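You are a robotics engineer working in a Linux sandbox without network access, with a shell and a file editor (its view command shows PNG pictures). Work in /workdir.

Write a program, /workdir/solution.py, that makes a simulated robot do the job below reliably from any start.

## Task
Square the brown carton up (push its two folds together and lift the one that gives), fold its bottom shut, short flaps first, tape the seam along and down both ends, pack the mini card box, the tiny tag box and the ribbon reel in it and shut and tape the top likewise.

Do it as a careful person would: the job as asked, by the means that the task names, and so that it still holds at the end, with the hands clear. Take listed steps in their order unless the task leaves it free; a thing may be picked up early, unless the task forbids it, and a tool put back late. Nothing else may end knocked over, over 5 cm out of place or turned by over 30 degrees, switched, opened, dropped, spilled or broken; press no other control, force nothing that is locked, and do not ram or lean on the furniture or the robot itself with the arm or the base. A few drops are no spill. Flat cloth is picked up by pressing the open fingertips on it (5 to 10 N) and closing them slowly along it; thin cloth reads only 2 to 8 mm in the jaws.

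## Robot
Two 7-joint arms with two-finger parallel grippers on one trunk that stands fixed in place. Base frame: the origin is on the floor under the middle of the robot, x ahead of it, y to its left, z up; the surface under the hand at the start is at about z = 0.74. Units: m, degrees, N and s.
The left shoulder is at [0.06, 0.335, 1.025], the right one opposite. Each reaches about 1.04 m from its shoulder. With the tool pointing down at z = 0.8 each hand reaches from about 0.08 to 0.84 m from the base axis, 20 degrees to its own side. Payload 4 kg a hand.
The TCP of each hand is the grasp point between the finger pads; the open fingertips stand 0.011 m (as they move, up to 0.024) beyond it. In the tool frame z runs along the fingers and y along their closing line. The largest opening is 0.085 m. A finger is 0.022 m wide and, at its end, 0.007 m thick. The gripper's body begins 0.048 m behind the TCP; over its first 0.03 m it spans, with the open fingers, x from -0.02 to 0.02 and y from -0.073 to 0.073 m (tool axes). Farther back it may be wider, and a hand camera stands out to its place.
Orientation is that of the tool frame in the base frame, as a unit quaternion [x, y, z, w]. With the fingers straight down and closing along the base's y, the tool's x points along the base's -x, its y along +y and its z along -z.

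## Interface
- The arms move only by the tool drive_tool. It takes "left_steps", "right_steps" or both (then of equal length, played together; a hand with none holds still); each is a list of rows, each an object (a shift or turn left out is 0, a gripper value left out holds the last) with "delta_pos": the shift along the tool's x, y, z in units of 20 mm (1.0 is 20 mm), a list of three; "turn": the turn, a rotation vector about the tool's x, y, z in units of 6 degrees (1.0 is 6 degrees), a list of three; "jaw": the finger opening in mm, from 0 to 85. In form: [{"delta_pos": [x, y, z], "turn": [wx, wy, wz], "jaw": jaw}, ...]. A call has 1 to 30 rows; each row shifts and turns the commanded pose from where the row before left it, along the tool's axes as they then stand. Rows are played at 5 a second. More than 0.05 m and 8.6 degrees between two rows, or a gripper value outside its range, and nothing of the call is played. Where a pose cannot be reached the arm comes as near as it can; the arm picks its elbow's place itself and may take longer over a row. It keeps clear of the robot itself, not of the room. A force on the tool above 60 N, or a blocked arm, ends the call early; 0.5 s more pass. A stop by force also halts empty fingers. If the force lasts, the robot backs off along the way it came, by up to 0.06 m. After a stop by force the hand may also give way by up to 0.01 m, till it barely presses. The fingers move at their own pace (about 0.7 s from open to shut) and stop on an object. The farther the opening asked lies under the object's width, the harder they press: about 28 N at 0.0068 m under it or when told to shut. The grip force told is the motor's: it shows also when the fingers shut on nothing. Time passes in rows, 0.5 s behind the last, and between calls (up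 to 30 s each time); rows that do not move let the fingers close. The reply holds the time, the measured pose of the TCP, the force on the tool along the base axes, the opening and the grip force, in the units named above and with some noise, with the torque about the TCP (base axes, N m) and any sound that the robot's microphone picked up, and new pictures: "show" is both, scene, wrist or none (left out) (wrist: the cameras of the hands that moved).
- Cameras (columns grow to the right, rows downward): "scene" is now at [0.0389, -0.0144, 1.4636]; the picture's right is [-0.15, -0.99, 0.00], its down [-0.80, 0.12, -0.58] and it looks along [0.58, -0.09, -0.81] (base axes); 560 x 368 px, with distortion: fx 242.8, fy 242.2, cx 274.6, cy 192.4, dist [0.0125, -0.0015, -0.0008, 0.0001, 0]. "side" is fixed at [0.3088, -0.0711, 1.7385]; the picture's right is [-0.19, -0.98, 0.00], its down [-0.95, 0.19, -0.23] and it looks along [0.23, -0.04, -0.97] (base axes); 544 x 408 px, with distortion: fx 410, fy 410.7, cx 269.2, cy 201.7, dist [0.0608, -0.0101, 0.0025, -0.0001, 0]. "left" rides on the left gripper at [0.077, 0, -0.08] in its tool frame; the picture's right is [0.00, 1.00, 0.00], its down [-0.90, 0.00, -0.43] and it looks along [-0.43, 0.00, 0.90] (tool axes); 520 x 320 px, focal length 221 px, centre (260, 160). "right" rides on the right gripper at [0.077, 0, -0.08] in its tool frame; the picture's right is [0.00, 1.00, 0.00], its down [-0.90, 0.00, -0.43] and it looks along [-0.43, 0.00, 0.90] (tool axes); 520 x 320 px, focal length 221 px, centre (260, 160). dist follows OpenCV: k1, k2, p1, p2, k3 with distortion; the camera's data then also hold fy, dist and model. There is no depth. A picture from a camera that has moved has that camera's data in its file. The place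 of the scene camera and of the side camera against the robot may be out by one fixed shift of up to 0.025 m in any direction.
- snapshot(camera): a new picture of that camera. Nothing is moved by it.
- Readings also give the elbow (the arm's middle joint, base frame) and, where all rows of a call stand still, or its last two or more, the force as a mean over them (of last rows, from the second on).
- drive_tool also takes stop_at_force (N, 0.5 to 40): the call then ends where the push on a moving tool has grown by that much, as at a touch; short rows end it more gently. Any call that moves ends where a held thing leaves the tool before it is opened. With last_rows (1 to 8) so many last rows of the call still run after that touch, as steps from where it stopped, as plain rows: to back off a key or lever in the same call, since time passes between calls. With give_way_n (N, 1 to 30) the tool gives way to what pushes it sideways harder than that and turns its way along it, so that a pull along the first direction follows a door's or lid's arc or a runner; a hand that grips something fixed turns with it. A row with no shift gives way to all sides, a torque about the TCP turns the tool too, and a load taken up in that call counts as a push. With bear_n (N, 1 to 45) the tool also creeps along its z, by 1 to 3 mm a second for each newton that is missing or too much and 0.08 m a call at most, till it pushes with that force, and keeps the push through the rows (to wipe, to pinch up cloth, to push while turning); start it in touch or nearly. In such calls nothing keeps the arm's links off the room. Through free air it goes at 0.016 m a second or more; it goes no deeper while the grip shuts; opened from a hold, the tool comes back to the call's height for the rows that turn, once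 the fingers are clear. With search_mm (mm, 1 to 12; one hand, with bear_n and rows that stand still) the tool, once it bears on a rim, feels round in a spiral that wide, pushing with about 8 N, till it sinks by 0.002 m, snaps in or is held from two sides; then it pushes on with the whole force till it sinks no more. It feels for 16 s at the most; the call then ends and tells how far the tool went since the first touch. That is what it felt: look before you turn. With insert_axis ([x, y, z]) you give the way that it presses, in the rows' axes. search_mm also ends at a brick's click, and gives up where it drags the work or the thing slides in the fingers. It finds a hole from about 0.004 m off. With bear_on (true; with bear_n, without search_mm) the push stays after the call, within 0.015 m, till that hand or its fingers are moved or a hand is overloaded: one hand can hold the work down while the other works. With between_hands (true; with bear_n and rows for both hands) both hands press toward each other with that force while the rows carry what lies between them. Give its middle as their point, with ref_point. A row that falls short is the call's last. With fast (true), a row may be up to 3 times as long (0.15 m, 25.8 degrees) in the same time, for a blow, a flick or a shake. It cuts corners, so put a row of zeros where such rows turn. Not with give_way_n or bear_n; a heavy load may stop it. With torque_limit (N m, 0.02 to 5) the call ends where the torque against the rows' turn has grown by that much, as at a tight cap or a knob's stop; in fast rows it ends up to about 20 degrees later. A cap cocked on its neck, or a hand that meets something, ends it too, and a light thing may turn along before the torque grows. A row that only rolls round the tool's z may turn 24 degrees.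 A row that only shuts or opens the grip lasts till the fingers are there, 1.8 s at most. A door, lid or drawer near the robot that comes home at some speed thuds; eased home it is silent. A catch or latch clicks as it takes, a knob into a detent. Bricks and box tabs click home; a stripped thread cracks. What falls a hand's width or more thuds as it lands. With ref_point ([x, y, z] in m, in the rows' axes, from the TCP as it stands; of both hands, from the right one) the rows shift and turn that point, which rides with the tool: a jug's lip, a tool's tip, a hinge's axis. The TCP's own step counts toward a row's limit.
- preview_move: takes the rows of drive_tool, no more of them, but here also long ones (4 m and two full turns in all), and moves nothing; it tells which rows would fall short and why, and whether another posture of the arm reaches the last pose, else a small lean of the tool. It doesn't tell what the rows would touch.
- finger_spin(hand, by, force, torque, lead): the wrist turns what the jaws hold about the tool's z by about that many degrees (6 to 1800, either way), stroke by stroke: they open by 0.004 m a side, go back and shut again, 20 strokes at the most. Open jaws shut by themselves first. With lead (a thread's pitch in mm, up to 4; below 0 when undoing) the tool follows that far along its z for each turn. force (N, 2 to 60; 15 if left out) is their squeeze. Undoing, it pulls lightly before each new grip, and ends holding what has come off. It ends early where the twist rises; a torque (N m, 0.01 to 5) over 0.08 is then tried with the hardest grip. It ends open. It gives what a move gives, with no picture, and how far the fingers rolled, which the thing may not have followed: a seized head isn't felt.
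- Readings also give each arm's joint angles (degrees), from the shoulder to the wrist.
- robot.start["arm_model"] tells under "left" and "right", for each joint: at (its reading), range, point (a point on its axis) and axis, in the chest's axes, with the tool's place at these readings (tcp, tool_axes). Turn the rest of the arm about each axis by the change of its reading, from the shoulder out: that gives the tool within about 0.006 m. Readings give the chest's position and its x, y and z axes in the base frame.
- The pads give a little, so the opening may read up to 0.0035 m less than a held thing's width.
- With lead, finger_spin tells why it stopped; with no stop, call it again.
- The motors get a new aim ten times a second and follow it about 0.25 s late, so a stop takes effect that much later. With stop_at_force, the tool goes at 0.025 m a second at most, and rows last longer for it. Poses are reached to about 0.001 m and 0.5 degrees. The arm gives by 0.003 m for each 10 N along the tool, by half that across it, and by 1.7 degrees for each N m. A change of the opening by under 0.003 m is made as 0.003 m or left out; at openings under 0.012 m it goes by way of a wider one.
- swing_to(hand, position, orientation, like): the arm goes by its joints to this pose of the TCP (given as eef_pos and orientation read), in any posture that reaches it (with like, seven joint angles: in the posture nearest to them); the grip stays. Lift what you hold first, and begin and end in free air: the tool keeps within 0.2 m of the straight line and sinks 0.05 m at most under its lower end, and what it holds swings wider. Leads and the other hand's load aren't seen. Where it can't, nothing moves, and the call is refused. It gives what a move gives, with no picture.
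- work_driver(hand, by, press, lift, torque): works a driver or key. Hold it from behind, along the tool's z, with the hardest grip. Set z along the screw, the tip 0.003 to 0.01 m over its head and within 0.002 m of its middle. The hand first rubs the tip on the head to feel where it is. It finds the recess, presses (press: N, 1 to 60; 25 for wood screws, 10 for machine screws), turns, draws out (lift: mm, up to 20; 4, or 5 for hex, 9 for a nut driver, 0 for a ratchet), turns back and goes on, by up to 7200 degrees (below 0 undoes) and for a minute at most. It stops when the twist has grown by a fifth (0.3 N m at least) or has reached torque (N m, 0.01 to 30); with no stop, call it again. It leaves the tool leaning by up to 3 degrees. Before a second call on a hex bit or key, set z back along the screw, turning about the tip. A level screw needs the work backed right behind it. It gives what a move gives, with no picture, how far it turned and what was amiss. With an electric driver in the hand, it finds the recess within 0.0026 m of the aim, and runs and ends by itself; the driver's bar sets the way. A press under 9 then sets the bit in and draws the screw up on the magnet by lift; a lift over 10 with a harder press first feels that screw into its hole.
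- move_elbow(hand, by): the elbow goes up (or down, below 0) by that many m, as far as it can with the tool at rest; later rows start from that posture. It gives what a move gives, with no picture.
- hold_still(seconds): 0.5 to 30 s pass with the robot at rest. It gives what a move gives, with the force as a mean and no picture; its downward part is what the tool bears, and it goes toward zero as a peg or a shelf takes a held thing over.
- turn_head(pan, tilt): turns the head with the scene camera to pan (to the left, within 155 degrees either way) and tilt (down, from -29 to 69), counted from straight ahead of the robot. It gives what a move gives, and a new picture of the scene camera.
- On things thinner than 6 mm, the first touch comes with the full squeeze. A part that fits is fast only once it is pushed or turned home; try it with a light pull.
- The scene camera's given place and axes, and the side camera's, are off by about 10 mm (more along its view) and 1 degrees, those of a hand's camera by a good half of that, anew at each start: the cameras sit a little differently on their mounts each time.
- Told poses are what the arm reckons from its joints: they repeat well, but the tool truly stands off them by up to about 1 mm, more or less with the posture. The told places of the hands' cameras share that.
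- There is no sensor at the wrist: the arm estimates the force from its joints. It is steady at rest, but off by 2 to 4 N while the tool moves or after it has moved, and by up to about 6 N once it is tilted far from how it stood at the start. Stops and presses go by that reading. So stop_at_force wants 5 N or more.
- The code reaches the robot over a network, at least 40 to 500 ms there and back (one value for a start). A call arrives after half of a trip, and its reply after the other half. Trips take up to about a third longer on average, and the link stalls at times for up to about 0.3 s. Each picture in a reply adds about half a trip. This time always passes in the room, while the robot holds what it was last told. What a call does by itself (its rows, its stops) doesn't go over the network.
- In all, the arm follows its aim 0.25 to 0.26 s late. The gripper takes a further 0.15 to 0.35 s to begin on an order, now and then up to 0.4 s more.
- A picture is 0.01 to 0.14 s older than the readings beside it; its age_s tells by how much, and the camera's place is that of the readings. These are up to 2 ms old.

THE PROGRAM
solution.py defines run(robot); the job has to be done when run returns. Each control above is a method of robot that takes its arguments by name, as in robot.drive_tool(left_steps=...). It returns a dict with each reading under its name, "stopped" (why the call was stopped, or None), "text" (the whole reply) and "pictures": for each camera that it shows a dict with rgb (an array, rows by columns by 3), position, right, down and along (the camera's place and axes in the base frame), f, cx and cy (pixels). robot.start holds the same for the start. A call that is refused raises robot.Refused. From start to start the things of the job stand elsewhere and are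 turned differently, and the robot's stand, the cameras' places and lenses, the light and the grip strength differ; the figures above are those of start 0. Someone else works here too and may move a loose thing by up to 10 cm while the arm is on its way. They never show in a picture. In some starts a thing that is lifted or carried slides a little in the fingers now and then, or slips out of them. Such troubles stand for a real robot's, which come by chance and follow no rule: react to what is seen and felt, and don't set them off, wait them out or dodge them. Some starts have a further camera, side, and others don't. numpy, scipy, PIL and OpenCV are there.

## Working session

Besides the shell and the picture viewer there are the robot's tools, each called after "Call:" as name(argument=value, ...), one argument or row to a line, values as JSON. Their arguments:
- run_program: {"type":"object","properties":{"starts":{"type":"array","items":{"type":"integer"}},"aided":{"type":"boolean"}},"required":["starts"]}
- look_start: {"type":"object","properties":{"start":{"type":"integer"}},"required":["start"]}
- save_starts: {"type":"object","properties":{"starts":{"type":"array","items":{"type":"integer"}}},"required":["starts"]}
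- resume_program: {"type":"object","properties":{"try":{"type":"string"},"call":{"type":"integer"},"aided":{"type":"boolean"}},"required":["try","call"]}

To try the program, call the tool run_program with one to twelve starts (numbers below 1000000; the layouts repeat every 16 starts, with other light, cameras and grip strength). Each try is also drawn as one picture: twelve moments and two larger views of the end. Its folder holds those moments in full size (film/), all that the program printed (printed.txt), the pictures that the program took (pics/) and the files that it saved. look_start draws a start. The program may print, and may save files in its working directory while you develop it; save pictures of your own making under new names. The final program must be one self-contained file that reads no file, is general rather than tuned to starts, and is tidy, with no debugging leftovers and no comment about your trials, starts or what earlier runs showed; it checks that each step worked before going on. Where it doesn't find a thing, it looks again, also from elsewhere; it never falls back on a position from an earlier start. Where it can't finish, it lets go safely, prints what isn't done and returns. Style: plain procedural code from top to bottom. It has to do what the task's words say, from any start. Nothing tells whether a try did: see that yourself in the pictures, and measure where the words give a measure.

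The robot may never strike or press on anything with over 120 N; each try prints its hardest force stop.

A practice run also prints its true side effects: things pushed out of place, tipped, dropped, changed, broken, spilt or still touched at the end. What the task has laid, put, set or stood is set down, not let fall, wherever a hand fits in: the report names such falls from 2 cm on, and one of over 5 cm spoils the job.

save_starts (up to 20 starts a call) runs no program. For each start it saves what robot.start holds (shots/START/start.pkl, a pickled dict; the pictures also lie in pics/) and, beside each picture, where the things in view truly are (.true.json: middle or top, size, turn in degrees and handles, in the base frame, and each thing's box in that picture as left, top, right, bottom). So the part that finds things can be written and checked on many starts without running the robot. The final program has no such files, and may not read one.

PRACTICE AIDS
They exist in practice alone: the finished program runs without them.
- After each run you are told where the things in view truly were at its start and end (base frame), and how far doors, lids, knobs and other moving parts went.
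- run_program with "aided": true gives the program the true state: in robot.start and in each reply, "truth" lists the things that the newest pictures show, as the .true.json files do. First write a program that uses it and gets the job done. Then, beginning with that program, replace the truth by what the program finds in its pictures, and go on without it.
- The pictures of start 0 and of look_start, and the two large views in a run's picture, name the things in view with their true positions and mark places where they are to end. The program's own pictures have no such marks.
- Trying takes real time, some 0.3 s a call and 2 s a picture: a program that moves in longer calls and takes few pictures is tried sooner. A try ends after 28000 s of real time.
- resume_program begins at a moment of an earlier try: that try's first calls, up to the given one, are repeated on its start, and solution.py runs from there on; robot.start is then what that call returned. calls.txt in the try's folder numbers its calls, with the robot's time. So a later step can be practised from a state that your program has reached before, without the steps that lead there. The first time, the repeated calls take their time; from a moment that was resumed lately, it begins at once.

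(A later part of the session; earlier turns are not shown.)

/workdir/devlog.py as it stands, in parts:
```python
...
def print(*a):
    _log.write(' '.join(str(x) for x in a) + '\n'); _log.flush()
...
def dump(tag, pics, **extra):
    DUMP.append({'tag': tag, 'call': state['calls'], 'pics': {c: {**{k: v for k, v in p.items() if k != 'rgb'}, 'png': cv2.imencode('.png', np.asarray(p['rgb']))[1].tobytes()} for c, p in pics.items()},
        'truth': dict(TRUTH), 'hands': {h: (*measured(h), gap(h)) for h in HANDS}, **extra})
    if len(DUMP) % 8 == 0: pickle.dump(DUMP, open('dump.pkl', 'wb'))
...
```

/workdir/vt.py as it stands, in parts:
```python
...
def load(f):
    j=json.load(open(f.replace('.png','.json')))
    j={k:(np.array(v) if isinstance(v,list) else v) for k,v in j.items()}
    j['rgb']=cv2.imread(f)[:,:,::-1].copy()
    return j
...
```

```bash
cd /workdir; cat p2_stub.py devlog.py devtruth.py mk.sh lg.sh; grep -E ">>|ERROR" runs/029_start*/log.txt | cut -c1-250
```

```text
def rim_height(box):
    return TABLE + HEIGHT + (FLAP + 0.0005 if box["stand"] == "inverted" else 0.0025)


def table_room(point):
    l = state['leaflet']; x, y, _ = (point - l['centre']) @ yawed(l['yaw'])
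    d = np.array([abs(x) - .21, -.0965 - y])
    return np.linalg.norm(np.maximum(d, 0)) + min(d.max(), 0)


def gun_discs(gun):
    spots = ((-0.14, -0.017, 0.016), (-0.10, -0.017, 0.02), (-0.06, -0.017, 0.02), (0.037, 0.0075, 0.058), (0.10, -0.03, 0.025), (0.14, -0.05, 0.016))
    return [(*(gun["centre"] + yawed(gun["yaw"]) @ vec(x, y, 0))[:2], radius) for x, y, radius in spots]


def item_discs(name, item):
    length, width, _ = ITEMS[name]
    radius = width / 2 * (1 if name == "ribbon reel" else 1.2)
    return [(*(item["centre"] + side * (length - width) / 2 * heading(item["yaw"]))[:2], radius) for side in (-1, 1)]


def box_viewpoint(box):
    height = {"lying": 0.07 * sin(box["angle"]), "inverted": 0.125, "upright": 0.08}[box["stand"]]
    axes = hand_axes(heading(-75), heading(105), 36)
    return at_height(box["centre"], TABLE + height) - 0.27 * axes[:, 2], axes, 85


# ================= dev: logging
import sys, pickle, time, traceback
np.set_printoptions(precision=4, suppress=True, linewidth=200)
_log = open('log.txt', 'w'); TRUTH = {}; DUMP = []
def print(*a):
    _log.write(' '.join(str(x) for x in a) + '\n'); _log.flush()
def _where():
    f = sys._getframe(2); names = []
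    while f:
        if f.f_code.co_name in globals() and f.f_code.co_name not in ('go', 'move', 'move_both', 'run', '_run', 'shut_and_tape', 'note', 'attempt'): names.append('%s:%d' % (f.f_code.co_name, f.f_lineno))
        f = f.f_back
    return '.'.join(n.split(':')[0] for n in names[:0:-1]) + '.' + (names[0] if names else '')
_note = note
def note(reply):
    for t in reply.get('truth') or []: TRUTH[t['name']] = t
    state['calls'] = state.get('calls', 0) + 1
    return _note(reply)
_go = go
def go(ways, **kw):
    try: return _go(ways, **kw)
    finally:
        r = state['readings']
        for h, w in ways.items():
            p, R = measured(h)
            print(' #%d t%.0f' % (state['calls'], r['time']), _where(), h[0], p.round(3), 'e', ((p - w[-1][0]) * 1000).round().astype(int), '%.1f' % angle_between(R, w[-1][1]), 'F', reading(h, 'force').round().astype(int), 'T', reading(h, 'ft_torque').round(1), 'g%.1f' % gap(h), 'q', reading(h, 'joint angles').round().astype(int))
        if r['stopped']: print('>> STOPPED', r['stopped'])
        for l in r['text'].split('\n'):
            if 'short' in l or 'sound' in l or 'heard' in l: print('>> TEXT', l[:300])
_swing = swing
def swing(hand, pose, posture):
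    _swing(hand, pose, posture); print(' #%d swing' % state['calls'], _where(), hand, posture.round(), reading(hand, 'joint angles').round())
def dump(tag, pics, **extra):
    DUMP.append({'tag': tag, 'call': state['calls'], 'pics': {c: {**{k: v for k, v in p.items() if k != 'rgb'}, 'png': cv2.imencode('.png', np.asarray(p['rgb']))[1].tobytes()} for c, p in pics.items()},
        'truth': dict(TRUTH), 'hands': {h: (*measured(h), gap(h)) for h in HANDS}, **extra})
    if len(DUMP) % 8 == 0: pickle.dump(DUMP, open('dump.pkl', 'wb'))
def true_box(box):
    c = TRUTH['brown carton']; X = heading(c['yaw']); Y = np.cross(UP, X)
    d = vec(*TRUTH['brown carton inside']['top']) - c['centre']
    roll = wrapped(np.degrees(np.arctan2(d @ UP, d @ Y) - np.arctan2(0.069, -0.04)))
    for t in state['readings'].get('truth') or []:
        if t['name'][13:] in ('left wall', 'right wall'): state['th'] = t['now']
        if t['name'][13:] == 'back wall': state['th'] = 180 - t['now']
    th = state.get('th', 2)
    centre = c['centre'] + yawed(c['yaw']) @ about((1, 0, 0), roll) @ vec(0.0675 * cos(th), 0, 0.00175 + 0.0675 * sin(th))
    stand = 'lying' if abs(roll) < 45 else 'inverted' if -135 < roll < 0 else 'upright' if 0 < roll < 135 else 'back'
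    yaw = c['yaw'] if stand == 'lying' else box['yaw'] + wrapped(c['yaw'] - box['yaw'], 180)
    return {**box, 'stand': stand, 'centre': at_height(centre, 0), 'yaw': yaw, 'angle': 180 - th if stand == 'upright' else th, 'z': centre[2], 'roll': roll}
def true_flaps():
    return ' '.join('%s=%.0f' % (''.join(w[0] for w in n.split()[2:4]), t['now']) for n, t in sorted(TRUTH.items()) if 'flap' in n and abs(t['now']) > 1.5)
def true_thing(n):
    t = TRUTH[n]; return {'centre': at_height(t['centre'], 0), 'yaw': t['yaw']}
def true_held():
    from scipy.optimize import least_squares
    g = TRUTH['red tape gun']; p, R = measured('right')
    c = vec(*g['centre']); hd = vec(*g['handles'][0]); R0 = R @ (yawed(180) @ DOWN).T
    def res(x):
        G = R0 @ Rotation.from_rotvec(x).as_matrix()
        return np.r_[(G @ vec(-0.0928, -0.017, 0) - (hd - c)) / 0.0005, (np.degrees(np.arccos(G[2, 2])) - g['tilt']) / 0.4, x[0] / 0.03, x[2] / 0.03,
            wrapped(np.degrees(np.arctan2(G[1, 0], G[0, 0])) - g['yaw']) / 0.4 * np.hypot(G[0, 0], G[1, 0])]
    s = least_squares(res, np.zeros(3)); G = R0 @ Rotation.from_rotvec(s.x).as_matrix()
    return {'droop': np.degrees(s.x[1]), 'tcp': G.T @ (p - c) - GUN_ROLLER, 'tool': G.T @ R, 'rot': np.degrees(s.x), 'roller': c + G @ GUN_ROLLER}
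def things_line():
    return ' | '.join('%s %s y%.0f t%.0f' % (n.split()[1], TRUTH[n]['centre'], TRUTH[n]['yaw'], TRUTH[n].get('tilt', 0)) for n in (*ITEMS, 'red tape gun') if n in TRUTH)
_run = run
def run(robot):
    for t in robot.start.get('truth') or []: TRUTH[t['name']] = t
    t0 = time.time()
    try: _run(robot)
    except Exception: print('>> ERROR', traceback.format_exc())
    print('>> END real %.0f s' % (time.time() - t0), things_line(), true_flaps()); pickle.dump(DUMP, open('dump.pkl', 'wb'))


# ================= dev: truth instead of vision
def shoot(*cams):
    return {c: note(state['robot'].snapshot(camera=c))['pictures'][c] for c in cams}
def survey():
    for h in HANDS: park(h)
    note(state['robot'].turn_head(pan=-12, tilt=54))
    dump('survey', shoot('scene'))
    flat = true_box({'yaw': -90}); print('>> flat', flat, things_line())
    for h in HANDS:
        for a in (-120, 0, 120):
            reach(h, [viewpoint(h, at_height(flat['centre'], TABLE), .29, a)]); dump('calib', shoot(h))
        park(h)
    state['leaflet'] = true_thing('carton leaflet') if 'carton leaflet' in TRUTH else {'centre': vec(.88, -.15, 0), 'yaw': -90}
    return find_box(flat)
def find_box(box, stay=False):
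    if not stay:
        if not holds_gun(): park('right')
        reach('left', [box_viewpoint(box)])
    pics = shoot('scene', 'left'); t = true_box(box); dump('box', pics, expect=box, true=t, stay=stay, where=_where())
    state['discs'] = {n: item_discs(n, true_thing(n)) for n in ITEMS}; state['discs']['gun'] = gun_discs(true_thing('red tape gun'))
    print('>> #%d t%.0f box' % (state['calls'], state['readings']['time']), t['stand'], t['centre'][:2].round(3), 'z%.3f y%.0f a%.1f' % (t['z'], t['yaw'], t['angle']), 'd', ((t['centre'] - box['centre'])[:2] * 1000).round(), '%.0f' % (t['yaw'] - box['yaw']), true_flaps())
    if t['stand'] != box['stand']: raise Trouble('stand')
    return t
def find_gun():
    g = true_thing('red tape gun'); reach('right', [viewpoint('right', at_height(g['centre'], TABLE + .03), .2)]); dump('gun', shoot('right'))
    print('>> gun', TRUTH['red tape gun']['centre'], TRUTH['red tape gun']['yaw']); return true_thing('red tape gun')
def find_item(n):
    i = true_thing(n); reach('left', [viewpoint('left', at_height(i['centre'], TABLE + .03), .15)]); dump('item', shoot('left'), name=n)
    print('>> item', things_line()); return true_thing(n)
def gun_in_hand():
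    pics = shoot('right'); h = true_held(); dump('held', pics, true=h)
    print('>> #%d held' % state['calls'], (h['tcp'] + GUN_ROLLER).round(4), 'rot', h['rot'].round(1), 'roller', h['roller'].round(3)); return h
def look_at_tape(box): pass
def look_at_far_end(box): dump('far', shoot('left'), true=true_box(box))
#!/bin/bash
# usage: mk.sh file...  -> concatenates into solution.py
cat "$@" > /workdir/solution.py
#!/bin/bash
# last lines of interest of the newest run
grep -E "${2:->>|STOP|SHORT|swing|Error}" $(ls -d /workdir/runs/*/ | tail -1)log.txt | tail -${1:-20} | cut -c1-190
runs/029_start0/log.txt:>> flat {'yaw': -83.0, 'stand': 'lying', 'centre': array([ 0.4893, -0.144 ,  0.    ]), 'angle': 2, 'z': np.float64(0.7461056029273951), 'roll': np.float64(-0.4252805502684964)} card [0.633, 0.079, 0.756] y9 t0 | tag [0.503, 0.
runs/029_start0/log.txt:>> #22 t54 box lying [ 0.489 -0.144] z0.746 y-83 a2.0 d [0. 0.] 0 
runs/029_start0/log.txt:>> #53 t201 box lying [ 0.498 -0.201] z0.811 y-83 a88.7 d [0. 9.] 0 
runs/029_start0/log.txt:>> #71 t260 box inverted [ 0.493 -0.176] z0.854 y96 a83.7 d [-1. -0.] 1 
runs/029_start0/log.txt:>> #81 t279 box inverted [ 0.501 -0.176] z0.854 y194 a78.5 d [ 6. -0.] 0 
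runs/029_start0/log.txt:>> ERROR Traceback (most recent call last):
runs/029_start0/log.txt:>> END real 370 s card [0.633, 0.079, 0.756] y9 t0 | tag [0.503, 0.1, 0.754] y144 t0 | reel [0.764, 0.078, 0.753] y-167 t0 | tape [0.538, -0.52, 0.769] y5 t0 
runs/029_start10/log.txt:>> flat {'yaw': -105.0, 'stand': 'lying', 'centre': array([ 0.3325, -0.2062,  0.    ]), 'angle': 2, 'z': np.float64(0.7461056998396921), 'roll': np.float64(0.16089266679739467)} card [0.457, 0.054, 0.756] y99 t0 | tag [0.327,
runs/029_start10/log.txt:>> #22 t57 box lying [ 0.333 -0.206] z0.746 y-105 a2.0 d [0. 0.] 0 
runs/029_start10/log.txt:>> #33 t82 box lying [ 0.335 -0.207] z0.745 y-105 a2.0 d [-58. -16.] -3 
runs/029_start10/log.txt:>> #64 t230 box inverted [ 0.335 -0.207] z0.745 y-105 a2.0 d [18. 65.] 0 
runs/029_start10/log.txt:>> ERROR Traceback (most recent call last):
runs/029_start10/log.txt:>> END real 212 s card [0.457, 0.054, 0.756] y99 t0 | tag [0.327, 0.035, 0.754] y113 t0 | reel [0.627, 0.103, 0.753] y5 t0 | tape [0.407, -0.544, 0.769] y-4 t0 
runs/029_start12/log.txt:>> flat {'yaw': -20.0, 'stand': 'lying', 'centre': array([ 0.5304, -0.1091,  0.    ]), 'angle': 2, 'z': np.float64(0.7461056568297045), 'roll': np.float64(0.3076778040550039)} card [0.54, 0.098, 0.756] y113 t0 | tag [0.347, 0
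runs/029_start12/log.txt:>> #22 t58 box lying [ 0.53  -0.109] z0.746 y-20 a2.0 d [0. 0.] 0 
runs/029_start12/log.txt:>> #33 t85 box lying [ 0.53  -0.123] z0.746 y-25 a2.0 d [20. 32.] 57 
runs/029_start12/log.txt:>> #65 t239 box lying [ 0.585 -0.149] z0.811 y-25 a89.4 d [-6.  2.] 0 
runs/029_start12/log.txt:>> ERROR Traceback (most recent call last):
runs/029_start12/log.txt:>> END real 303 s card [0.54, 0.098, 0.756] y113 t0 | tag [0.347, 0.106, 0.754] y89 t0 | reel [0.652, 0.126, 0.753] y51 t0 | tape [0.557, -0.462, 0.769] y-17 t0 
```

```bash
cd /workdir; for s in 0 10 12; do echo == $s; grep -A14 ">> ERROR" runs/029_start$s/log.txt | cut -c1-200; done; echo; grep -n "#7[2-9]\|#8[0-9]" runs/029_start0/log.txt | cut -c1-220
```

```text
== 0
>> ERROR Traceback (most recent call last):
  File "solution.py", line 314, in swing
    reply = note(state["robot"].swing_to(hand=hand, position=pose[0].tolist(), like=posture.tolist(),
                 ~~~~~~~~~~~~~~~~~~~~~~~^^^^^^^^^^^^^^^^^^^^^^^^^^^^^^^^^^^^^^^^^^^^^^^^^^^^^^^^^^^^^
                                         orientation=Rotation.from_matrix(pose[1]).as_quat().tolist()))
                                         ^^^^^^^^^^^^^^^^^^^^^^^^^^^^^^^^^^^^^^^^^^^^^^^^^^^^^^^^^^^^^
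    return self._answer()
           ~~~~~~~~~~~~^^
Refused: it found no way there; nothing moved

During handling of the above exception, another exception occurred:

== 10
>> ERROR Traceback (most recent call last):
  File "solution.py", line 914, in run
    try: _run(robot)
         ~~~~^^^^^^^
  File "solution.py", line 834, in run
    box = find_box(square_up(flat))
  File "solution.py", line 940, in find_box
    if t['stand'] != box['stand']: raise Trouble('stand')
                                   ^^^^^^^^^^^^^^^^^^^^^^
<run_path>.Trouble: stand

>> END real 212 s card [0.457, 0.054, 0.756] y99 t0 | tag [0.327, 0.035, 0.754] y113 t0 | reel [0.627, 0.103, 0.753] y5 t0 | tape [0.407, -0.544, 0.769] y-4 t0 
== 12
>> ERROR Traceback (most recent call last):
  File "solution.py", line 914, in run
    try: _run(robot)
         ~~~~^^^^^^^
  File "solution.py", line 835, in run
    box = find_box(stand_up(box))
                   ~~~~~~~~^^^^^
  File "solution.py", line 525, in stand_up
    carry((at_height(box["centre"], TABLE + 0.071), box["yaw"]),
    ~~~~~^^^^^^^^^^^^^^^^^^^^^^^^^^^^^^^^^^^^^^^^^^^^^^^^^^^^^^^
          (at_height(spot, TABLE + FLAP + HEIGHT / 2), -85), LENGTH / 2 + CARD, (90, 0))
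          ^^^^^^^^^^^^^^^^^^^^^^^^^^^^^^^^^^^^^^^^^^^^^^^^^^^^^^^^^^^^^^^^^^^^^^^^^^^^^^
  File "solution.py", line 514, in carry
    reach(hand, [pose(hand, *station) for station in [above, (source, yaw, roll, tilt, 0), *aloft, (*down, 0)]])
    ~~~~~^^^^^^^^^^^^^^^^^^^^^^^^^^^^^^^^^^^^^^^^^^^^^^^^^^^^^^^^^^^^^^^^^^^^^^^^^^^^^^^^^^^^^^^^^^^^^^^^^^^^^^^

71: #72 t264 turn_lengthwise.reach:302 r [ 0.425 -0.183  1.018] e [0 1 0] 0.2 F [1 1 0] T [-0.2  0.1 -0. ] g43.5 q [ 45  14  30  97  -7  71 -98]
72: #73 t265 .turn_lengthwise:542 r [ 0.425 -0.183  0.962] e [0 0 0] 0.2 F [0 0 0] T [-0.1  0.1  0. ] g43.5 q [ 44  18  29 104  -9  61 -96]
73: #74 t267 turn_lengthwise.set_jaws:269 r [ 0.424 -0.183  0.962] e [0 0 0] 0.2 F [0 1 0] T [-0.2  0.1  0. ] g3.6 q [ 44  17  29 104  -9  61 -96]
74: #75 t272 .turn_lengthwise:544 r [ 0.511 -0.243  0.963] e [0 0 0] 0.3 F [-1  1 -1] T [-0.3 -0.1  0. ] g3.6 q [18 24 11 91 -5 64  8]
75: #76 t273 turn_lengthwise.set_jaws:269 r [ 0.512 -0.243  0.963] e [1 0 0] 0.4 F [0 1 0] T [-0.2  0.1  0. ] g44.0 q [18 25 11 91 -5 65  8]
76: #77 t274 .turn_lengthwise:546 r [ 0.512 -0.243  1.028] e [0 0 0] 0.2 F [ 0  0 -1] T [-0.1  0.1 -0.1] g44.0 q [18 22 11 83 -4 75  7]
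77: #78 t278 find_box.park.reach:302 r [ 0.36 -0.6   1.09] e [0 0 0] 0.4 F [0 1 0] T [-0.2  0.  -0. ] g44.0 q [-20  13  28  85  -6  84  49]
78: #79 t279 find_box.reach:302 l [ 0.454 -0.023  1.084] e [1 0 1] 0.3 F [0 0 3] T [ 0.3 -0.1  0. ] g85.3 q [  18   13  -10   96  149  -49 -117]
79:>> #81 t279 box inverted [ 0.501 -0.176] z0.854 y194 a78.5 d [ 6. -0.] 0 
80: #82 t283 fold_short_flaps.reach:302 r [ 0.625 -0.144  1.028] e [0 0 0] 0.2 F [ 1  2 -2] T [-0.2  0.2 -0.1] g0.0 q [22 42 11 49 -7 90  0]
81: #83 t284 fold_short_flaps.reach:298 l [ 0.454 -0.023  1.09 ] e [0 0 0] 0.3 F [ 2 -1  0] T [ 0.1  0.1 -0.3] g85.3 q [  19   13  -10   95  149  -50 -118]
```

```bash
cd /workdir; grep -n "slide_flat\|square_up" runs/029_start10/log.txt | cut -c1-200; echo; grep -n "slide_flat\|stand_up" runs/029_start12/log.txt | cut -c1-200; ls runs/029_start10 runs/029_start10/film
```

```text
15: #23 t62 slide_flat.park.reach:302 l [0.36 0.3  1.09] e [0 0 0] 0.3 F [ 1 -1  0] T [0.2 0.1 0.4] g85.1 q [ 24  -2  18 100   1  82  39]
16: #24 t66 slide_flat.reach:302 r [ 0.332 -0.206  0.801] e [-1  0  0] 0.2 F [1 0 1] T [-0.1  0.1 -0. ] g85.1 q [ 17  27 -10 132  12  22 -51]
17: #25 t68 .slide_flat:435 r [ 0.332 -0.206  0.773] e [0 0 0] 0.2 F [-1  0  0] T [-0.1 -0.  -0.1] g85.1 q [ 19  31  -7 134  13  16 -53]
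18: #26 t69 .slide_flat:436 r [ 0.333 -0.206  0.762] e [ 0  0 10] 0.4 F [-1 -1 26] T [-0.5  0.2 -0.1] g85.5 q [ 21  33  -5 134  14  13 -53]
19: #27 t72 .slide_flat:437 r [ 0.389 -0.192  0.762] e [-4 -1  9] 1.3 F [-9 -2 24] T [-0.7  0.  -0.2] g86.6 q [ 18  37  -7 123  14  22 -49]
20: #29 t74 .slide_flat:438 r [ 0.392 -0.191  0.801] e [0 0 0] 0.3 F [ 2  1 -1] T [-0.3  0.4 -0.1] g85.1 q [ 15  31 -10 122  12  28 -46]
24: #35 t90 square_up.reach:302 l [ 0.384 -0.028  0.823] e [1 0 0] 0.2 F [-2 -1  0] T [ 0.2 -0.1  0.3] g50.3 q [  51   37    9  101  -16   41 -106]
25: #36 t95 square_up.reach:302 r [ 0.285 -0.392  0.828] e [-1  0  0] 0.2 F [2 0 0] T [-0.   0.2 -0.1] g50.3 q [-26  17   0 142 -20  24 119]
26: #37 t98 .square_up:466 l [ 0.384 -0.028  0.773] e [1 0 0] 0.3 F [0 0 1] T [ 0.1 -0.   0.3] g50.3 q [  50   42    8  102  -18   34 -104]
27: #37 t98 .square_up:466 r [ 0.285 -0.392  0.777] e [-1  0 -1] 0.1 F [1 0 2] T [-0.1  0.2 -0.1] g50.3 q [-32  29  -8 144 -25  10 125]
28: #38 t100 .square_up:468 l [ 0.382 -0.039  0.768] e [2 0 5] 0.5 F [ 0  3 10] T [0.1 0.2 0.1] g50.7 q [  51   43    8  101  -19   34 -105]
29: #38 t100 .square_up:468 r [ 0.29  -0.374  0.767] e [ 0 -1  0] 0.1 F [0 1 0] T [-0.2 -0.1 -0. ] g50.3 q [-37  33 -20 145  29   5  65]
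30: #39 t101 .square_up:471 r [ 0.291 -0.37   0.771] e [-1 -1  0] 0.1 F [1 1 0] T [-0.1  0.  -0. ] g50.3 q [-36  32 -21 145  29   6  65]
31: #40 t102 .square_up:471 r [ 0.292 -0.365  0.78 ] e [ 0 -1  0] 0.1 F [1 1 1] T [-0.2 -0.  -0.1] g50.3 q [-38  30 -25 145  30   9  62]
32: #41 t103 .square_up:471 r [ 0.294 -0.361  0.787] e [ 0 -1  0] 0.1 F [0 1 1] T [-0.2  0.  -0.2] g50.3 q [-40  29 -28 144  28  11  62]
33: #42 t104 .square_up:471 r [ 0.293 -0.359  0.795] e [-1 -1  0] 0.1 F [1 2 1] T [-0.4  0.1 -0. ] g50.3 q [-42  28 -31 144  27  13  63]
34: #43 t106 .square_up:475 l [ 0.381 -0.046  0.768] e [3 1 5] 0.5 F [0 3 9] T [0.2 0.1 0. ] g50.7 q [  52   44    8  100  -19   34 -106]
35: #43 t106 .square_up:475 r [ 0.292 -0.368  0.808] e [ 0 -1 -1] 0.1 F [2 1 3] T [-0.2  0.3 -0. ] g50.3 q [-48  26 -36 143  24  17  66]
36: #44 t107 .square_up:475 l [ 0.378 -0.055  0.768] e [3 0 5] 0.5 F [1 3 9] T [0.3 0.2 0.1] g50.7 q [  53   44    8   99  -19   35 -107]
37: #44 t107 .square_up:475 r [ 0.29  -0.369  0.825] e [-1 -1  0] 0.1 F [1 2 1] T [-0.3 -0.  -0.2] g50.3 q [-54  24 -42 142  21  22  70]
38: #45 t108 .square_up:475 l [ 0.373 -0.074  0.768] e [3 1 5] 0.5 F [0 3 9] T [0.3 0.1 0.3] g50.7 q [  55   45    9   97  -19   36 -109]
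39: #45 t108 .square_up:475 r [ 0.29  -0.372  0.852] e [-1 -1  0] 0.1 F [0 0 2] T [ 0.1  0.  -0.1] g50.3 q [-64  20 -52 139  16  29  74]
40: #46 t110 .square_up:475 l [ 0.366 -0.1    0.768] e [3 1 5] 0.6 F [1 4 7] T [0.1 0.1 0.1] g50.7 q [  53   45    6   97  -22   34 -107]
41: #46 t110 .square_up:475 r [ 0.29  -0.374  0.873] e [-1  0 -1] 0.1 F [0 0 1] T [-0.   0.1 -0.1] g50.3 q [-71  16 -58 137  10  35  80]
42: #47 t111 .square_up:475 l [ 0.361 -0.119  0.767] e [3 1 3] 0.5 F [1 2 5] T [0.3 0.1 0.1] g51.1 q [  48   46    0   98  -26   30 -102]
43: #47 t111 .square_up:475 r [ 0.29  -0.376  0.884] e [ 0 -1  0] 0.1 F [0 0 0] T [-0.2  0.1 -0.2] g50.3 q [-74  15 -60 136   8  37  83]
44: #48 t113 .square_up:475 l [ 0.355 -0.14   0.767] e [3 0 2] 0.6 F [0 2 3] T [0.1 0.1 0. ] g51.4 q [ 46  47  -5  98 -29  27 -99]
45: #48 t113 .square_up:475 r [ 0.289 -0.377  0.889] e [-1 -1  0] 0.1 F [0 1 0] T [ 0.   0.  -0.1] g50.3 q [-76  14 -62 135   6  39  85]
46: #49 t114 .square_up:475 l [ 0.348 -0.162  0.766] e [2 0 1] 0.3 F [1 2 2] T [ 0.   0.1 -0. ] g51.4 q [ 46  48  -7  96 -30  26 -99]
47: #49 t114 .square_up:475 r [ 0.289 -0.377  0.892] e [-1  0  0] 0.1 F [0 1 0] T [-0.   0.  -0.1] g50.3 q [-77  13 -62 135   6  39  86]
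48: #50 t116 .square_up:476 l [0.393 0.01  0.985] e [ 0 -1  1] 0.3 F [ 0 -1 -2] T [ 0.2 -0.1  0.1] g50.3 q [ 32  20   1  98 -23  59 -94]
49: #51 t118 .square_up:478 r [ 0.295 -0.356  0.891] e [-1 -1  0] 0.1 F [-1  0  1] T [ 0.  -0.1 -0.2] g50.3 q [-72  13 -62 135   6  38  81]
50: #52 t119 .square_up:478 r [ 0.3   -0.334  0.887] e [-1 -1  0] 0.1 F [1 1 2] T [-0.1 -0.  -0.2] g50.3 q [-64  14 -61 135   7  37  74]
51: #53 t120 .square_up:478 r [ 0.306 -0.312  0.88 ] e [-1 -1  0] 0.1 F [1 0 2] T [ 0.1  0.2 -0.1] g50.3 q [-56  15 -58 136   9  34  66]
52: #54 t122 .square_up:478 r [ 0.313 -0.287  0.862] e [-1 -1  0] 0.1 F [ 1 -1  2] T [ 0.1 -0.  -0.1] g50.3 q [-43  18 -52 137  14  30  56]
53: #58 t217 .square_up:480 r [ 0.288 -0.378  0.895] e [-1 -1 -1] 0.1 F [ 1 -1  2] T [ 0.1  0.  -0.3] g50.3 q [-79  13 -64 134   6  40  86]
54: #59 t219 .square_up:481 r [ 0.289 -0.379  0.917] e [ 0 -1 -1] 0.1 F [ 1 -1  0] T [0.2 0.3 0. ] g50.3 q [-86   8 -68 132   0  46  93]
55: #60 t221 .square_up:482 r [ 0.289 -0.378  0.997] e [ 0  0 -1] 0.2 F [ 0 -2  0] T [ 0.2 -0.  -0.2] g50.3 q [-93 -12 -57 122 -19  69 118]
64:    box = find_box(square_up(flat))

15: #23 t62 slide_flat.park.reach:302 l [0.36  0.3   1.091] e [0 1 1] 0.1 F [ 1  0 -1] T [0.1 0.1 0. ] g85.1 q [ 12  -2   7 100   0  82  40]
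16: #24 t67 slide_flat.reach:302 r [ 0.531 -0.108  0.802] e [0 1 1] 0.1 F [1 0 1] T [ 0.  -0.  -0.1] g85.1 q [22 44 -5 89  4 47 42]
17: #25 t68 .slide_flat:435 r [ 0.531 -0.109  0.773] e [1 0 0] 0.1 F [ 0 -1  0] T [ 0.4 -0.2 -0. ] g85.1 q [22 47 -4 90  5 43 41]
18: #26 t70 .slide_flat:436 r [ 0.531 -0.109  0.762] e [ 1  0 10] 0.3 F [-4 -4 19] T [ 0.2  0.2 -0. ] g86.0 q [22 48 -4 91  5 41 41]
19: #27 t74 .slide_flat:437 r [ 0.511 -0.149  0.761] e [1 5 9] 1.6 F [-2  2 15] T [0.5 0.1 0.1] g86.8 q [ 28  45  11  99 -15  37   1]
20: #29 t76 .slide_flat:438 r [ 0.511 -0.154  0.801] e [1 0 0] 0.2 F [ 0 -2  0] T [ 0.2  0.  -0.3] g85.1 q [ 30  41  13  98 -13  43  -2]
61: #66 t244 stand_up.carry.reach:302 l [ 0.427 -0.077  0.959] e [-2 -1  1] 0.1 F [ 0 -1  0] T [0.  0.1 0.2] g0.0 q [ 82  23  24 123 107  20 -48]
67:    box = find_box(stand_up(box))
69:  File "solution.py", line 525, in stand_up
runs/029_start10:
calls.txt
dump.pkl
film
film.png
log.txt
pics
printed.txt
solution.py

runs/029_start10/film:
00_0s.png
01_12s.png
02_23s.png
03_37s.png
04_52s.png
05_72s.png
06_82s.png
07_100s.png
08_111s.png
09_153s.png
10_230s.png
11_231s.png
```

View /workdir/runs/029_start10/film.png

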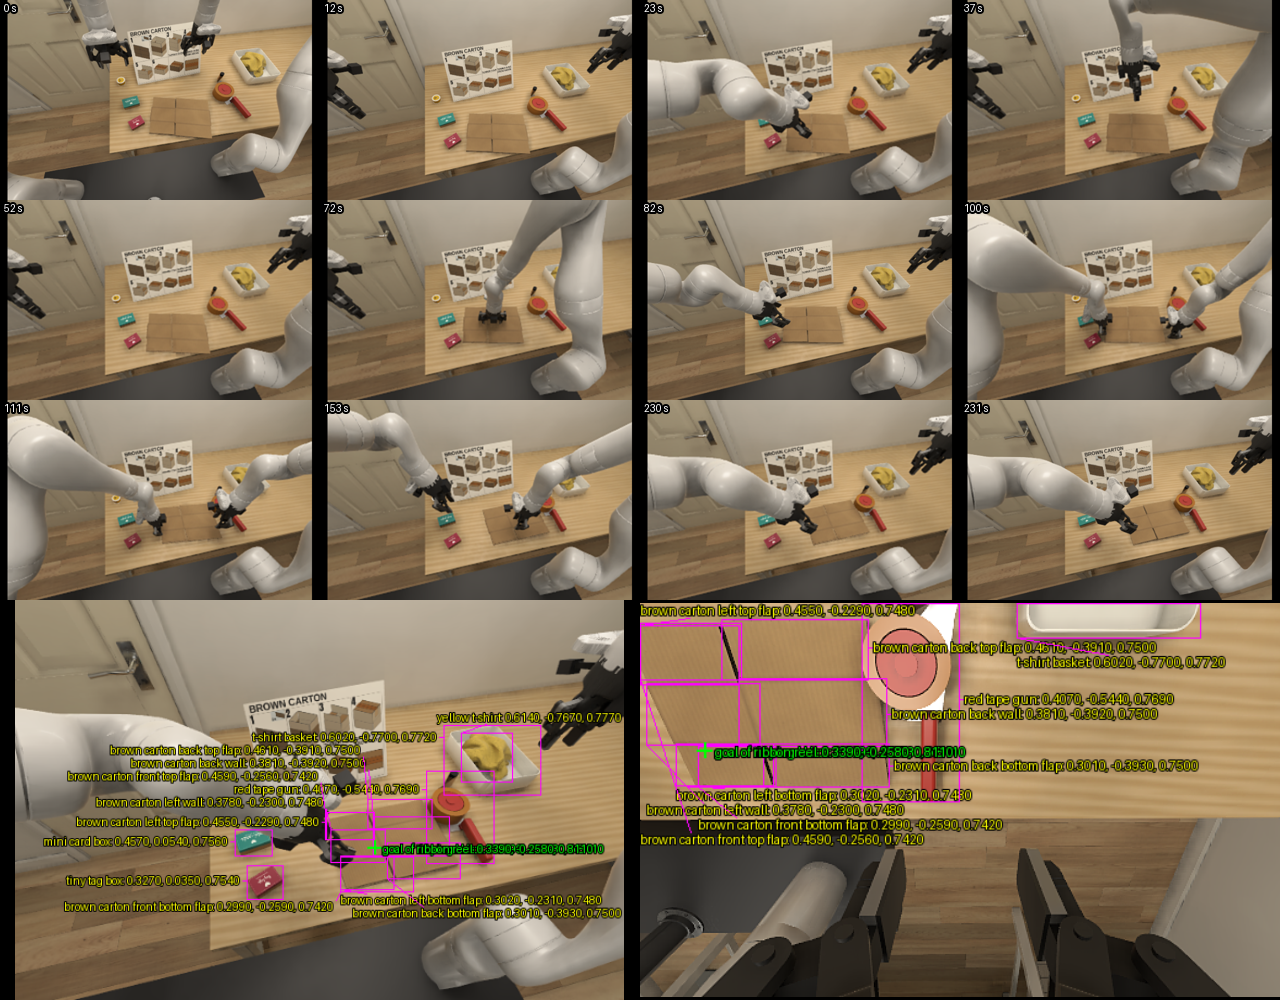

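```bash
cd /workdir; sed -n '/>> ERROR/,$p' runs/029_start12/log.txt | tail -12 | cut -c1-200; sed -n '/During handling/,$p' runs/029_start0/log.txt | cut -c1-200 | head -30
```

```text
    carry((at_height(box["centre"], TABLE + 0.071), box["yaw"]),
    ~~~~~^^^^^^^^^^^^^^^^^^^^^^^^^^^^^^^^^^^^^^^^^^^^^^^^^^^^^^^
          (at_height(spot, TABLE + FLAP + HEIGHT / 2), -85), LENGTH / 2 + CARD, (90, 0))
          ^^^^^^^^^^^^^^^^^^^^^^^^^^^^^^^^^^^^^^^^^^^^^^^^^^^^^^^^^^^^^^^^^^^^^^^^^^^^^^
  File "solution.py", line 514, in carry
    reach(hand, [pose(hand, *station) for station in [above, (source, yaw, roll, tilt, 0), *aloft, (*down, 0)]])
    ~~~~~^^^^^^^^^^^^^^^^^^^^^^^^^^^^^^^^^^^^^^^^^^^^^^^^^^^^^^^^^^^^^^^^^^^^^^^^^^^^^^^^^^^^^^^^^^^^^^^^^^^^^^^
  File "solution.py", line 296, in reach
    raise Trouble(f"the {hand} arm can't reach its work")
<run_path>.Trouble: the right arm can't reach its work

>> END real 303 s card [0.54, 0.098, 0.756] y113 t0 | tag [0.347, 0.106, 0.754] y89 t0 | reel [0.652, 0.126, 0.753] y51 t0 | tape [0.557, -0.462, 0.769] y-17 t0 
During handling of the above exception, another exception occurred:

Traceback (most recent call last):
  File "solution.py", line 914, in run
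    try: _run(robot)
         ~~~~^^^^^^^
  File "solution.py", line 837, in run
    box = shut_and_tape(box, 150, 15)
  File "solution.py", line 816, in shut_and_tape
    box = find_box(fold_short_flaps(box, deepest, seconds))
                   ~~~~~~~~~~~~~~~~^^^^^^^^^^^^^^^^^^^^^^^
  File "solution.py", line 596, in fold_short_flaps
    reach(hand, [pose(hand, first, 0.02, 0.06), pose(hand, first), pose(hand, deepest)])
    ~~~~~^^^^^^^^^^^^^^^^^^^^^^^^^^^^^^^^^^^^^^^^^^^^^^^^^^^^^^^^^^^^^^^^^^^^^^^^^^^^^^^
  File "solution.py", line 299, in reach
    swing(hand, arrive, posture)
    ~~~~~^^^^^^^^^^^^^^^^^^^^^^^
  File "solution.py", line 877, in swing
    _swing(hand, pose, posture); print(' #%d swing' % state['calls'], _where(), hand, posture.round(), reading(hand, 'joint angles').round())
    ~~~~~~^^^^^^^^^^^^^^^^^^^^^
  File "solution.py", line 317, in swing
    raise Trouble(str(refusal))
<run_path>.Trouble: it found no way there; nothing moved

>> END real 370 s card [0.633, 0.079, 0.756] y9 t0 | tag [0.503, 0.1, 0.754] y144 t0 | reel [0.764, 0.078, 0.753] y-167 t0 | tape [0.538, -0.52, 0.769] y5 t0 
```

```bash
cd /workdir; python3 - <<'E'
import pickle
D=pickle.load(open('runs/029_start10/dump.pkl','rb'))
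for d in D[-2:]:
    print(d['tag'],d['call'])
    for n,t in d['truth'].items():
        if 'carton' in n and ('flap' not in n or 'back top' in n): print('  ',{k:v for k,v in t.items() if k not in('box',)})
E
cat mock.py
```

```text
box 33
   {'name': 'brown carton', 'centre': [0.35, -0.141, 0.742], 'size': [0.19, 0.091, 0.004], 'yaw': -105.0, 'tilt': 0, 'foot_top_z': [0.74, 0.743]}
   {'name': 'brown carton inside', 'top': [0.364, -0.119, 0.811], 'size': [0.178, 0.123], 'yaw': -102.0}
   {'name': 'carton leaflet', 'centre': [0.702, -0.2, 0.873], 'size': [0.42, 0.193, 0.265], 'yaw': -85.0, 'tilt': 0, 'foot_top_z': [0.74, 1.005]}
   {'name': 'brown carton back top flap', 'centre': [0.452, -0.277, 0.75], 'handles': [[0.478, -0.283, 0.75]], 'moves': 'turns', 'axis': [0.21, 0.98, 0.0], 'pivot': [0.418, -0.27, 0.75], 'now': 0.0, 'shut_open': [90.0, 0.0]}
   {'name': 'brown carton back wall', 'centre': [0.374, -0.26, 0.75], 'moves': 'turns', 'axis': [-0.98, 0.21, 0.0], 'pivot': [0.353, -0.353, 0.748], 'now': 178.0, 'shut_open': [90.0, 0.0]}
   {'name': 'brown carton left wall', 'centre': [0.409, -0.101, 0.748], 'moves': 'turns', 'axis': [-0.98, 0.21, 0.0], 'pivot': [0.394, -0.167, 0.749], 'now': 2.0, 'shut_open': [90.0, 0.0]}
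box 64
   {'name': 'brown carton', 'centre': [0.35, -0.141, 0.742], 'size': [0.19, 0.091, 0.004], 'yaw': -105.0, 'tilt': 0, 'foot_top_z': [0.74, 0.743]}
   {'name': 'brown carton inside', 'top': [0.339, -0.258, 0.811], 'size': [0.178, 0.123], 'yaw': -89.0}
   {'name': 'carton leaflet', 'centre': [0.702, -0.2, 0.873], 'size': [0.42, 0.193, 0.265], 'yaw': -85.0, 'tilt': 0, 'foot_top_z': [0.74, 1.005]}
   {'name': 'brown carton back top flap', 'centre': [0.461, -0.391, 0.75], 'handles': [[0.487, -0.391, 0.75]], 'moves': 'turns', 'axis': [-0.02, 1.0, 0.0], 'pivot': [0.427, -0.392, 0.75], 'now': 0.0, 'shut_open': [90.0, 0.0]}
   {'name': 'brown carton back wall', 'centre': [0.381, -0.392, 0.75], 'moves': 'turns', 'axis': [-1.0, -0.02, 0.0], 'pivot': [0.382, -0.487, 0.748], 'now': 178.0, 'shut_open': [90.0, 0.0]}
   {'name': 'brown carton left wall', 'centre': [0.378, -0.23, 0.748], 'moves': 'turns', 'axis': [-1.0, -0.02, 0.0], 'pivot': [0.379, -0.297, 0.749], 'now': 2.0, 'shut_open': [90.0, 0.0]}
import sys, pickle, json, numpy as np
from multiprocessing import Pool
exec(open('p1_move.py').read()); exec(open('p2_stub.py').read()); exec(open('p3_job.py').read())
def layout(s):
    th={}
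    for c in ['scene','side','left','right']:
        try: j=json.load(open(f'shots/{s}/pics/000_{c}.true.json'))
        except Exception as e: continue
        for t in j['things']: th[t['name']]=t
    return th
def where():
    f=sys._getframe(); names=[]
    while f:
        if f.f_code.co_filename=='<string>' and f.f_code.co_name not in('go','move','move_both','swing','run'): names.append(f.f_code.co_name)
        f=f.f_back
    return '.'.join(n for n in names[::-1] if n!='shut_and_tape')
class Robot:
    class Refused(Exception): pass
    def __init__(s,start):
        s.start=start; s.q={h:vec(*start[h+'_joint angles']) for h in HANDS}; s.gap={h:85 for h in HANDS}; s.t=0; s.low={}; s.swings=[]
        s.p={h:(vec(*start[h+'_eef_pos']),Rotation.from_quat(start[h+'_orientation']).as_matrix()) for h in HANDS}
    def reply(s):
        r={'stopped':None,'text':'','time':s.t}
        for h in HANDS: r.update({h+'_eef_pos':s.p[h][0],h+'_orientation':Rotation.from_matrix(s.p[h][1]).as_quat(),h+'_joint angles':s.q[h],h+'_finger_gap':s.gap[h]/1000,h+'_force':[0,0,0]})
        return r
    def drive_tool(s,**kw):
        for h in HANDS:
            for r in kw.get(h+'_steps',[]):
                p,R=s.p[h]; s.p[h]=(p+R@vec(*r['delta_pos'])*.02,R@Rotation.from_rotvec(np.radians(vec(*r['turn'])*6)).as_matrix())
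                if 'jaw' in r: s.gap[h]=r['jaw'] if r['jaw'] else 22
                q=inverse(h,s.p[h],s.q[h],10); a=state['arms'][h]; k=where()+':'+h[0]
                if q is None:
                    s.low[k]=(-1,0); len(sys.argv)>1 and INFO.append("\n"+str((k,round(s.t),s.p[h][0].round(2),s.p[h][1][:,2].round(2),s.q[h].round()))); f=postures(h,s.p[h]); q=f[0] if f else s.q[h]
                else:
                    m=np.minimum(q-a['low'],a['high']-q); s.low[k]=min(s.low.get(k,(99,0)),(int(m.min()),int(m.argmin())+1))
                s.q[h]=q
        s.t+=.2*max(len(kw.get(h+'_steps',[])) for h in HANDS)+.8
        return s.reply()
    def swing_to(s,hand,position,orientation,like):
        s.q[hand]=vec(*like); s.p[hand]=(vec(*position),Rotation.from_quat(orientation).as_matrix()); s.t+=6; s.swings.append(where().replace('.reach','')+':'+hand[0]); return s.reply()
    def hold_still(s,seconds): s.t+=seconds; return s.reply()
def thing(n): t=T[n]; return {'centre':at_height(t['centre'],0),'yaw':t['yaw']}
def survey():
    for h in HANDS: park(h)
    c=thing('brown carton'); flat={'stand':'lying','centre':c['centre']+.0675*heading(c['yaw']),'yaw':c['yaw'],'angle':2}
    state['discs']={n:item_discs(n,thing(n)) for n in ITEMS}; state['discs']['gun']=gun_discs(thing('red tape gun'))
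    l=thing('carton leaflet') if 'carton leaflet' in T else {'centre':vec(.88,-.15,0),'yaw':-90}
    state['leaflet']=l
    INFO.append('sq %s->%s'%(np.r_[flat['centre'][:2],flat['yaw']].round(2),np.r_[squaring_place(flat)[0][:2],squaring_place(flat)[1]].round(2))); INFO.append('B %s %s'%(working_place()[0][:2].round(2),working_place()[1]))
    for h,az in (('left',(-120,0,120)),('right',(-120,0,120))):
        for a in az: reach(h,[viewpoint(h,at_height(flat['centre'],TABLE),.29,a)])
        park(h)
    return flat
def find_box(box,stay=False):
    if not stay:
        if state['robot'].gap['right']!=22 or aimed('right')[0][2]<1.11: park('right')
        reach('left',[box_viewpoint(box)])
    return box
def find_gun():
    g=thing('red tape gun'); reach('right',[viewpoint('right',at_height(g['centre'],TABLE+.03),.2)]); return g
def find_item(n):
    i=thing(n); reach('left',[viewpoint('left',at_height(i['centre'],TABLE+.03),.15)]); return i
def gun_in_hand(): return {'droop':3,'tcp':GUN_GRIP-GUN_ROLLER,'tool':pitched(-3)@yawed(180)@DOWN}
def look_at_tape(box): pass
def look_at_far_end(box): pass
np.set_printoptions(suppress=True)
def check_held(n): pass
def one(s):
    global T,INFO; T=layout(s); INFO=[]; state.clear()
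    r=Robot(pickle.load(open(f'shots/{s}/start.pkl','rb')))
    try: run(r)
    except Trouble as e:
        import traceback; INFO.append('TROUBLE %s in %s'%(e,[f.name for f in traceback.extract_tb(e.__traceback__)][2:]))
    return '%d t=%.0f %s\n     low: %s%s'%(s,r.t,' '.join(INFO),' '.join('%s=%d(q%d)'%(k,*v) for k,v in r.low.items() if v[0]<8),'\n     swings: '+' '.join(r.swings) if len(sys.argv)>1 else ' | %d swings'%len(r.swings))
if __name__=='__main__':
    for l in Pool(2).imap(one,[int(a) for a in sys.argv[1:]] or range(16)): print(l,flush=True)
```

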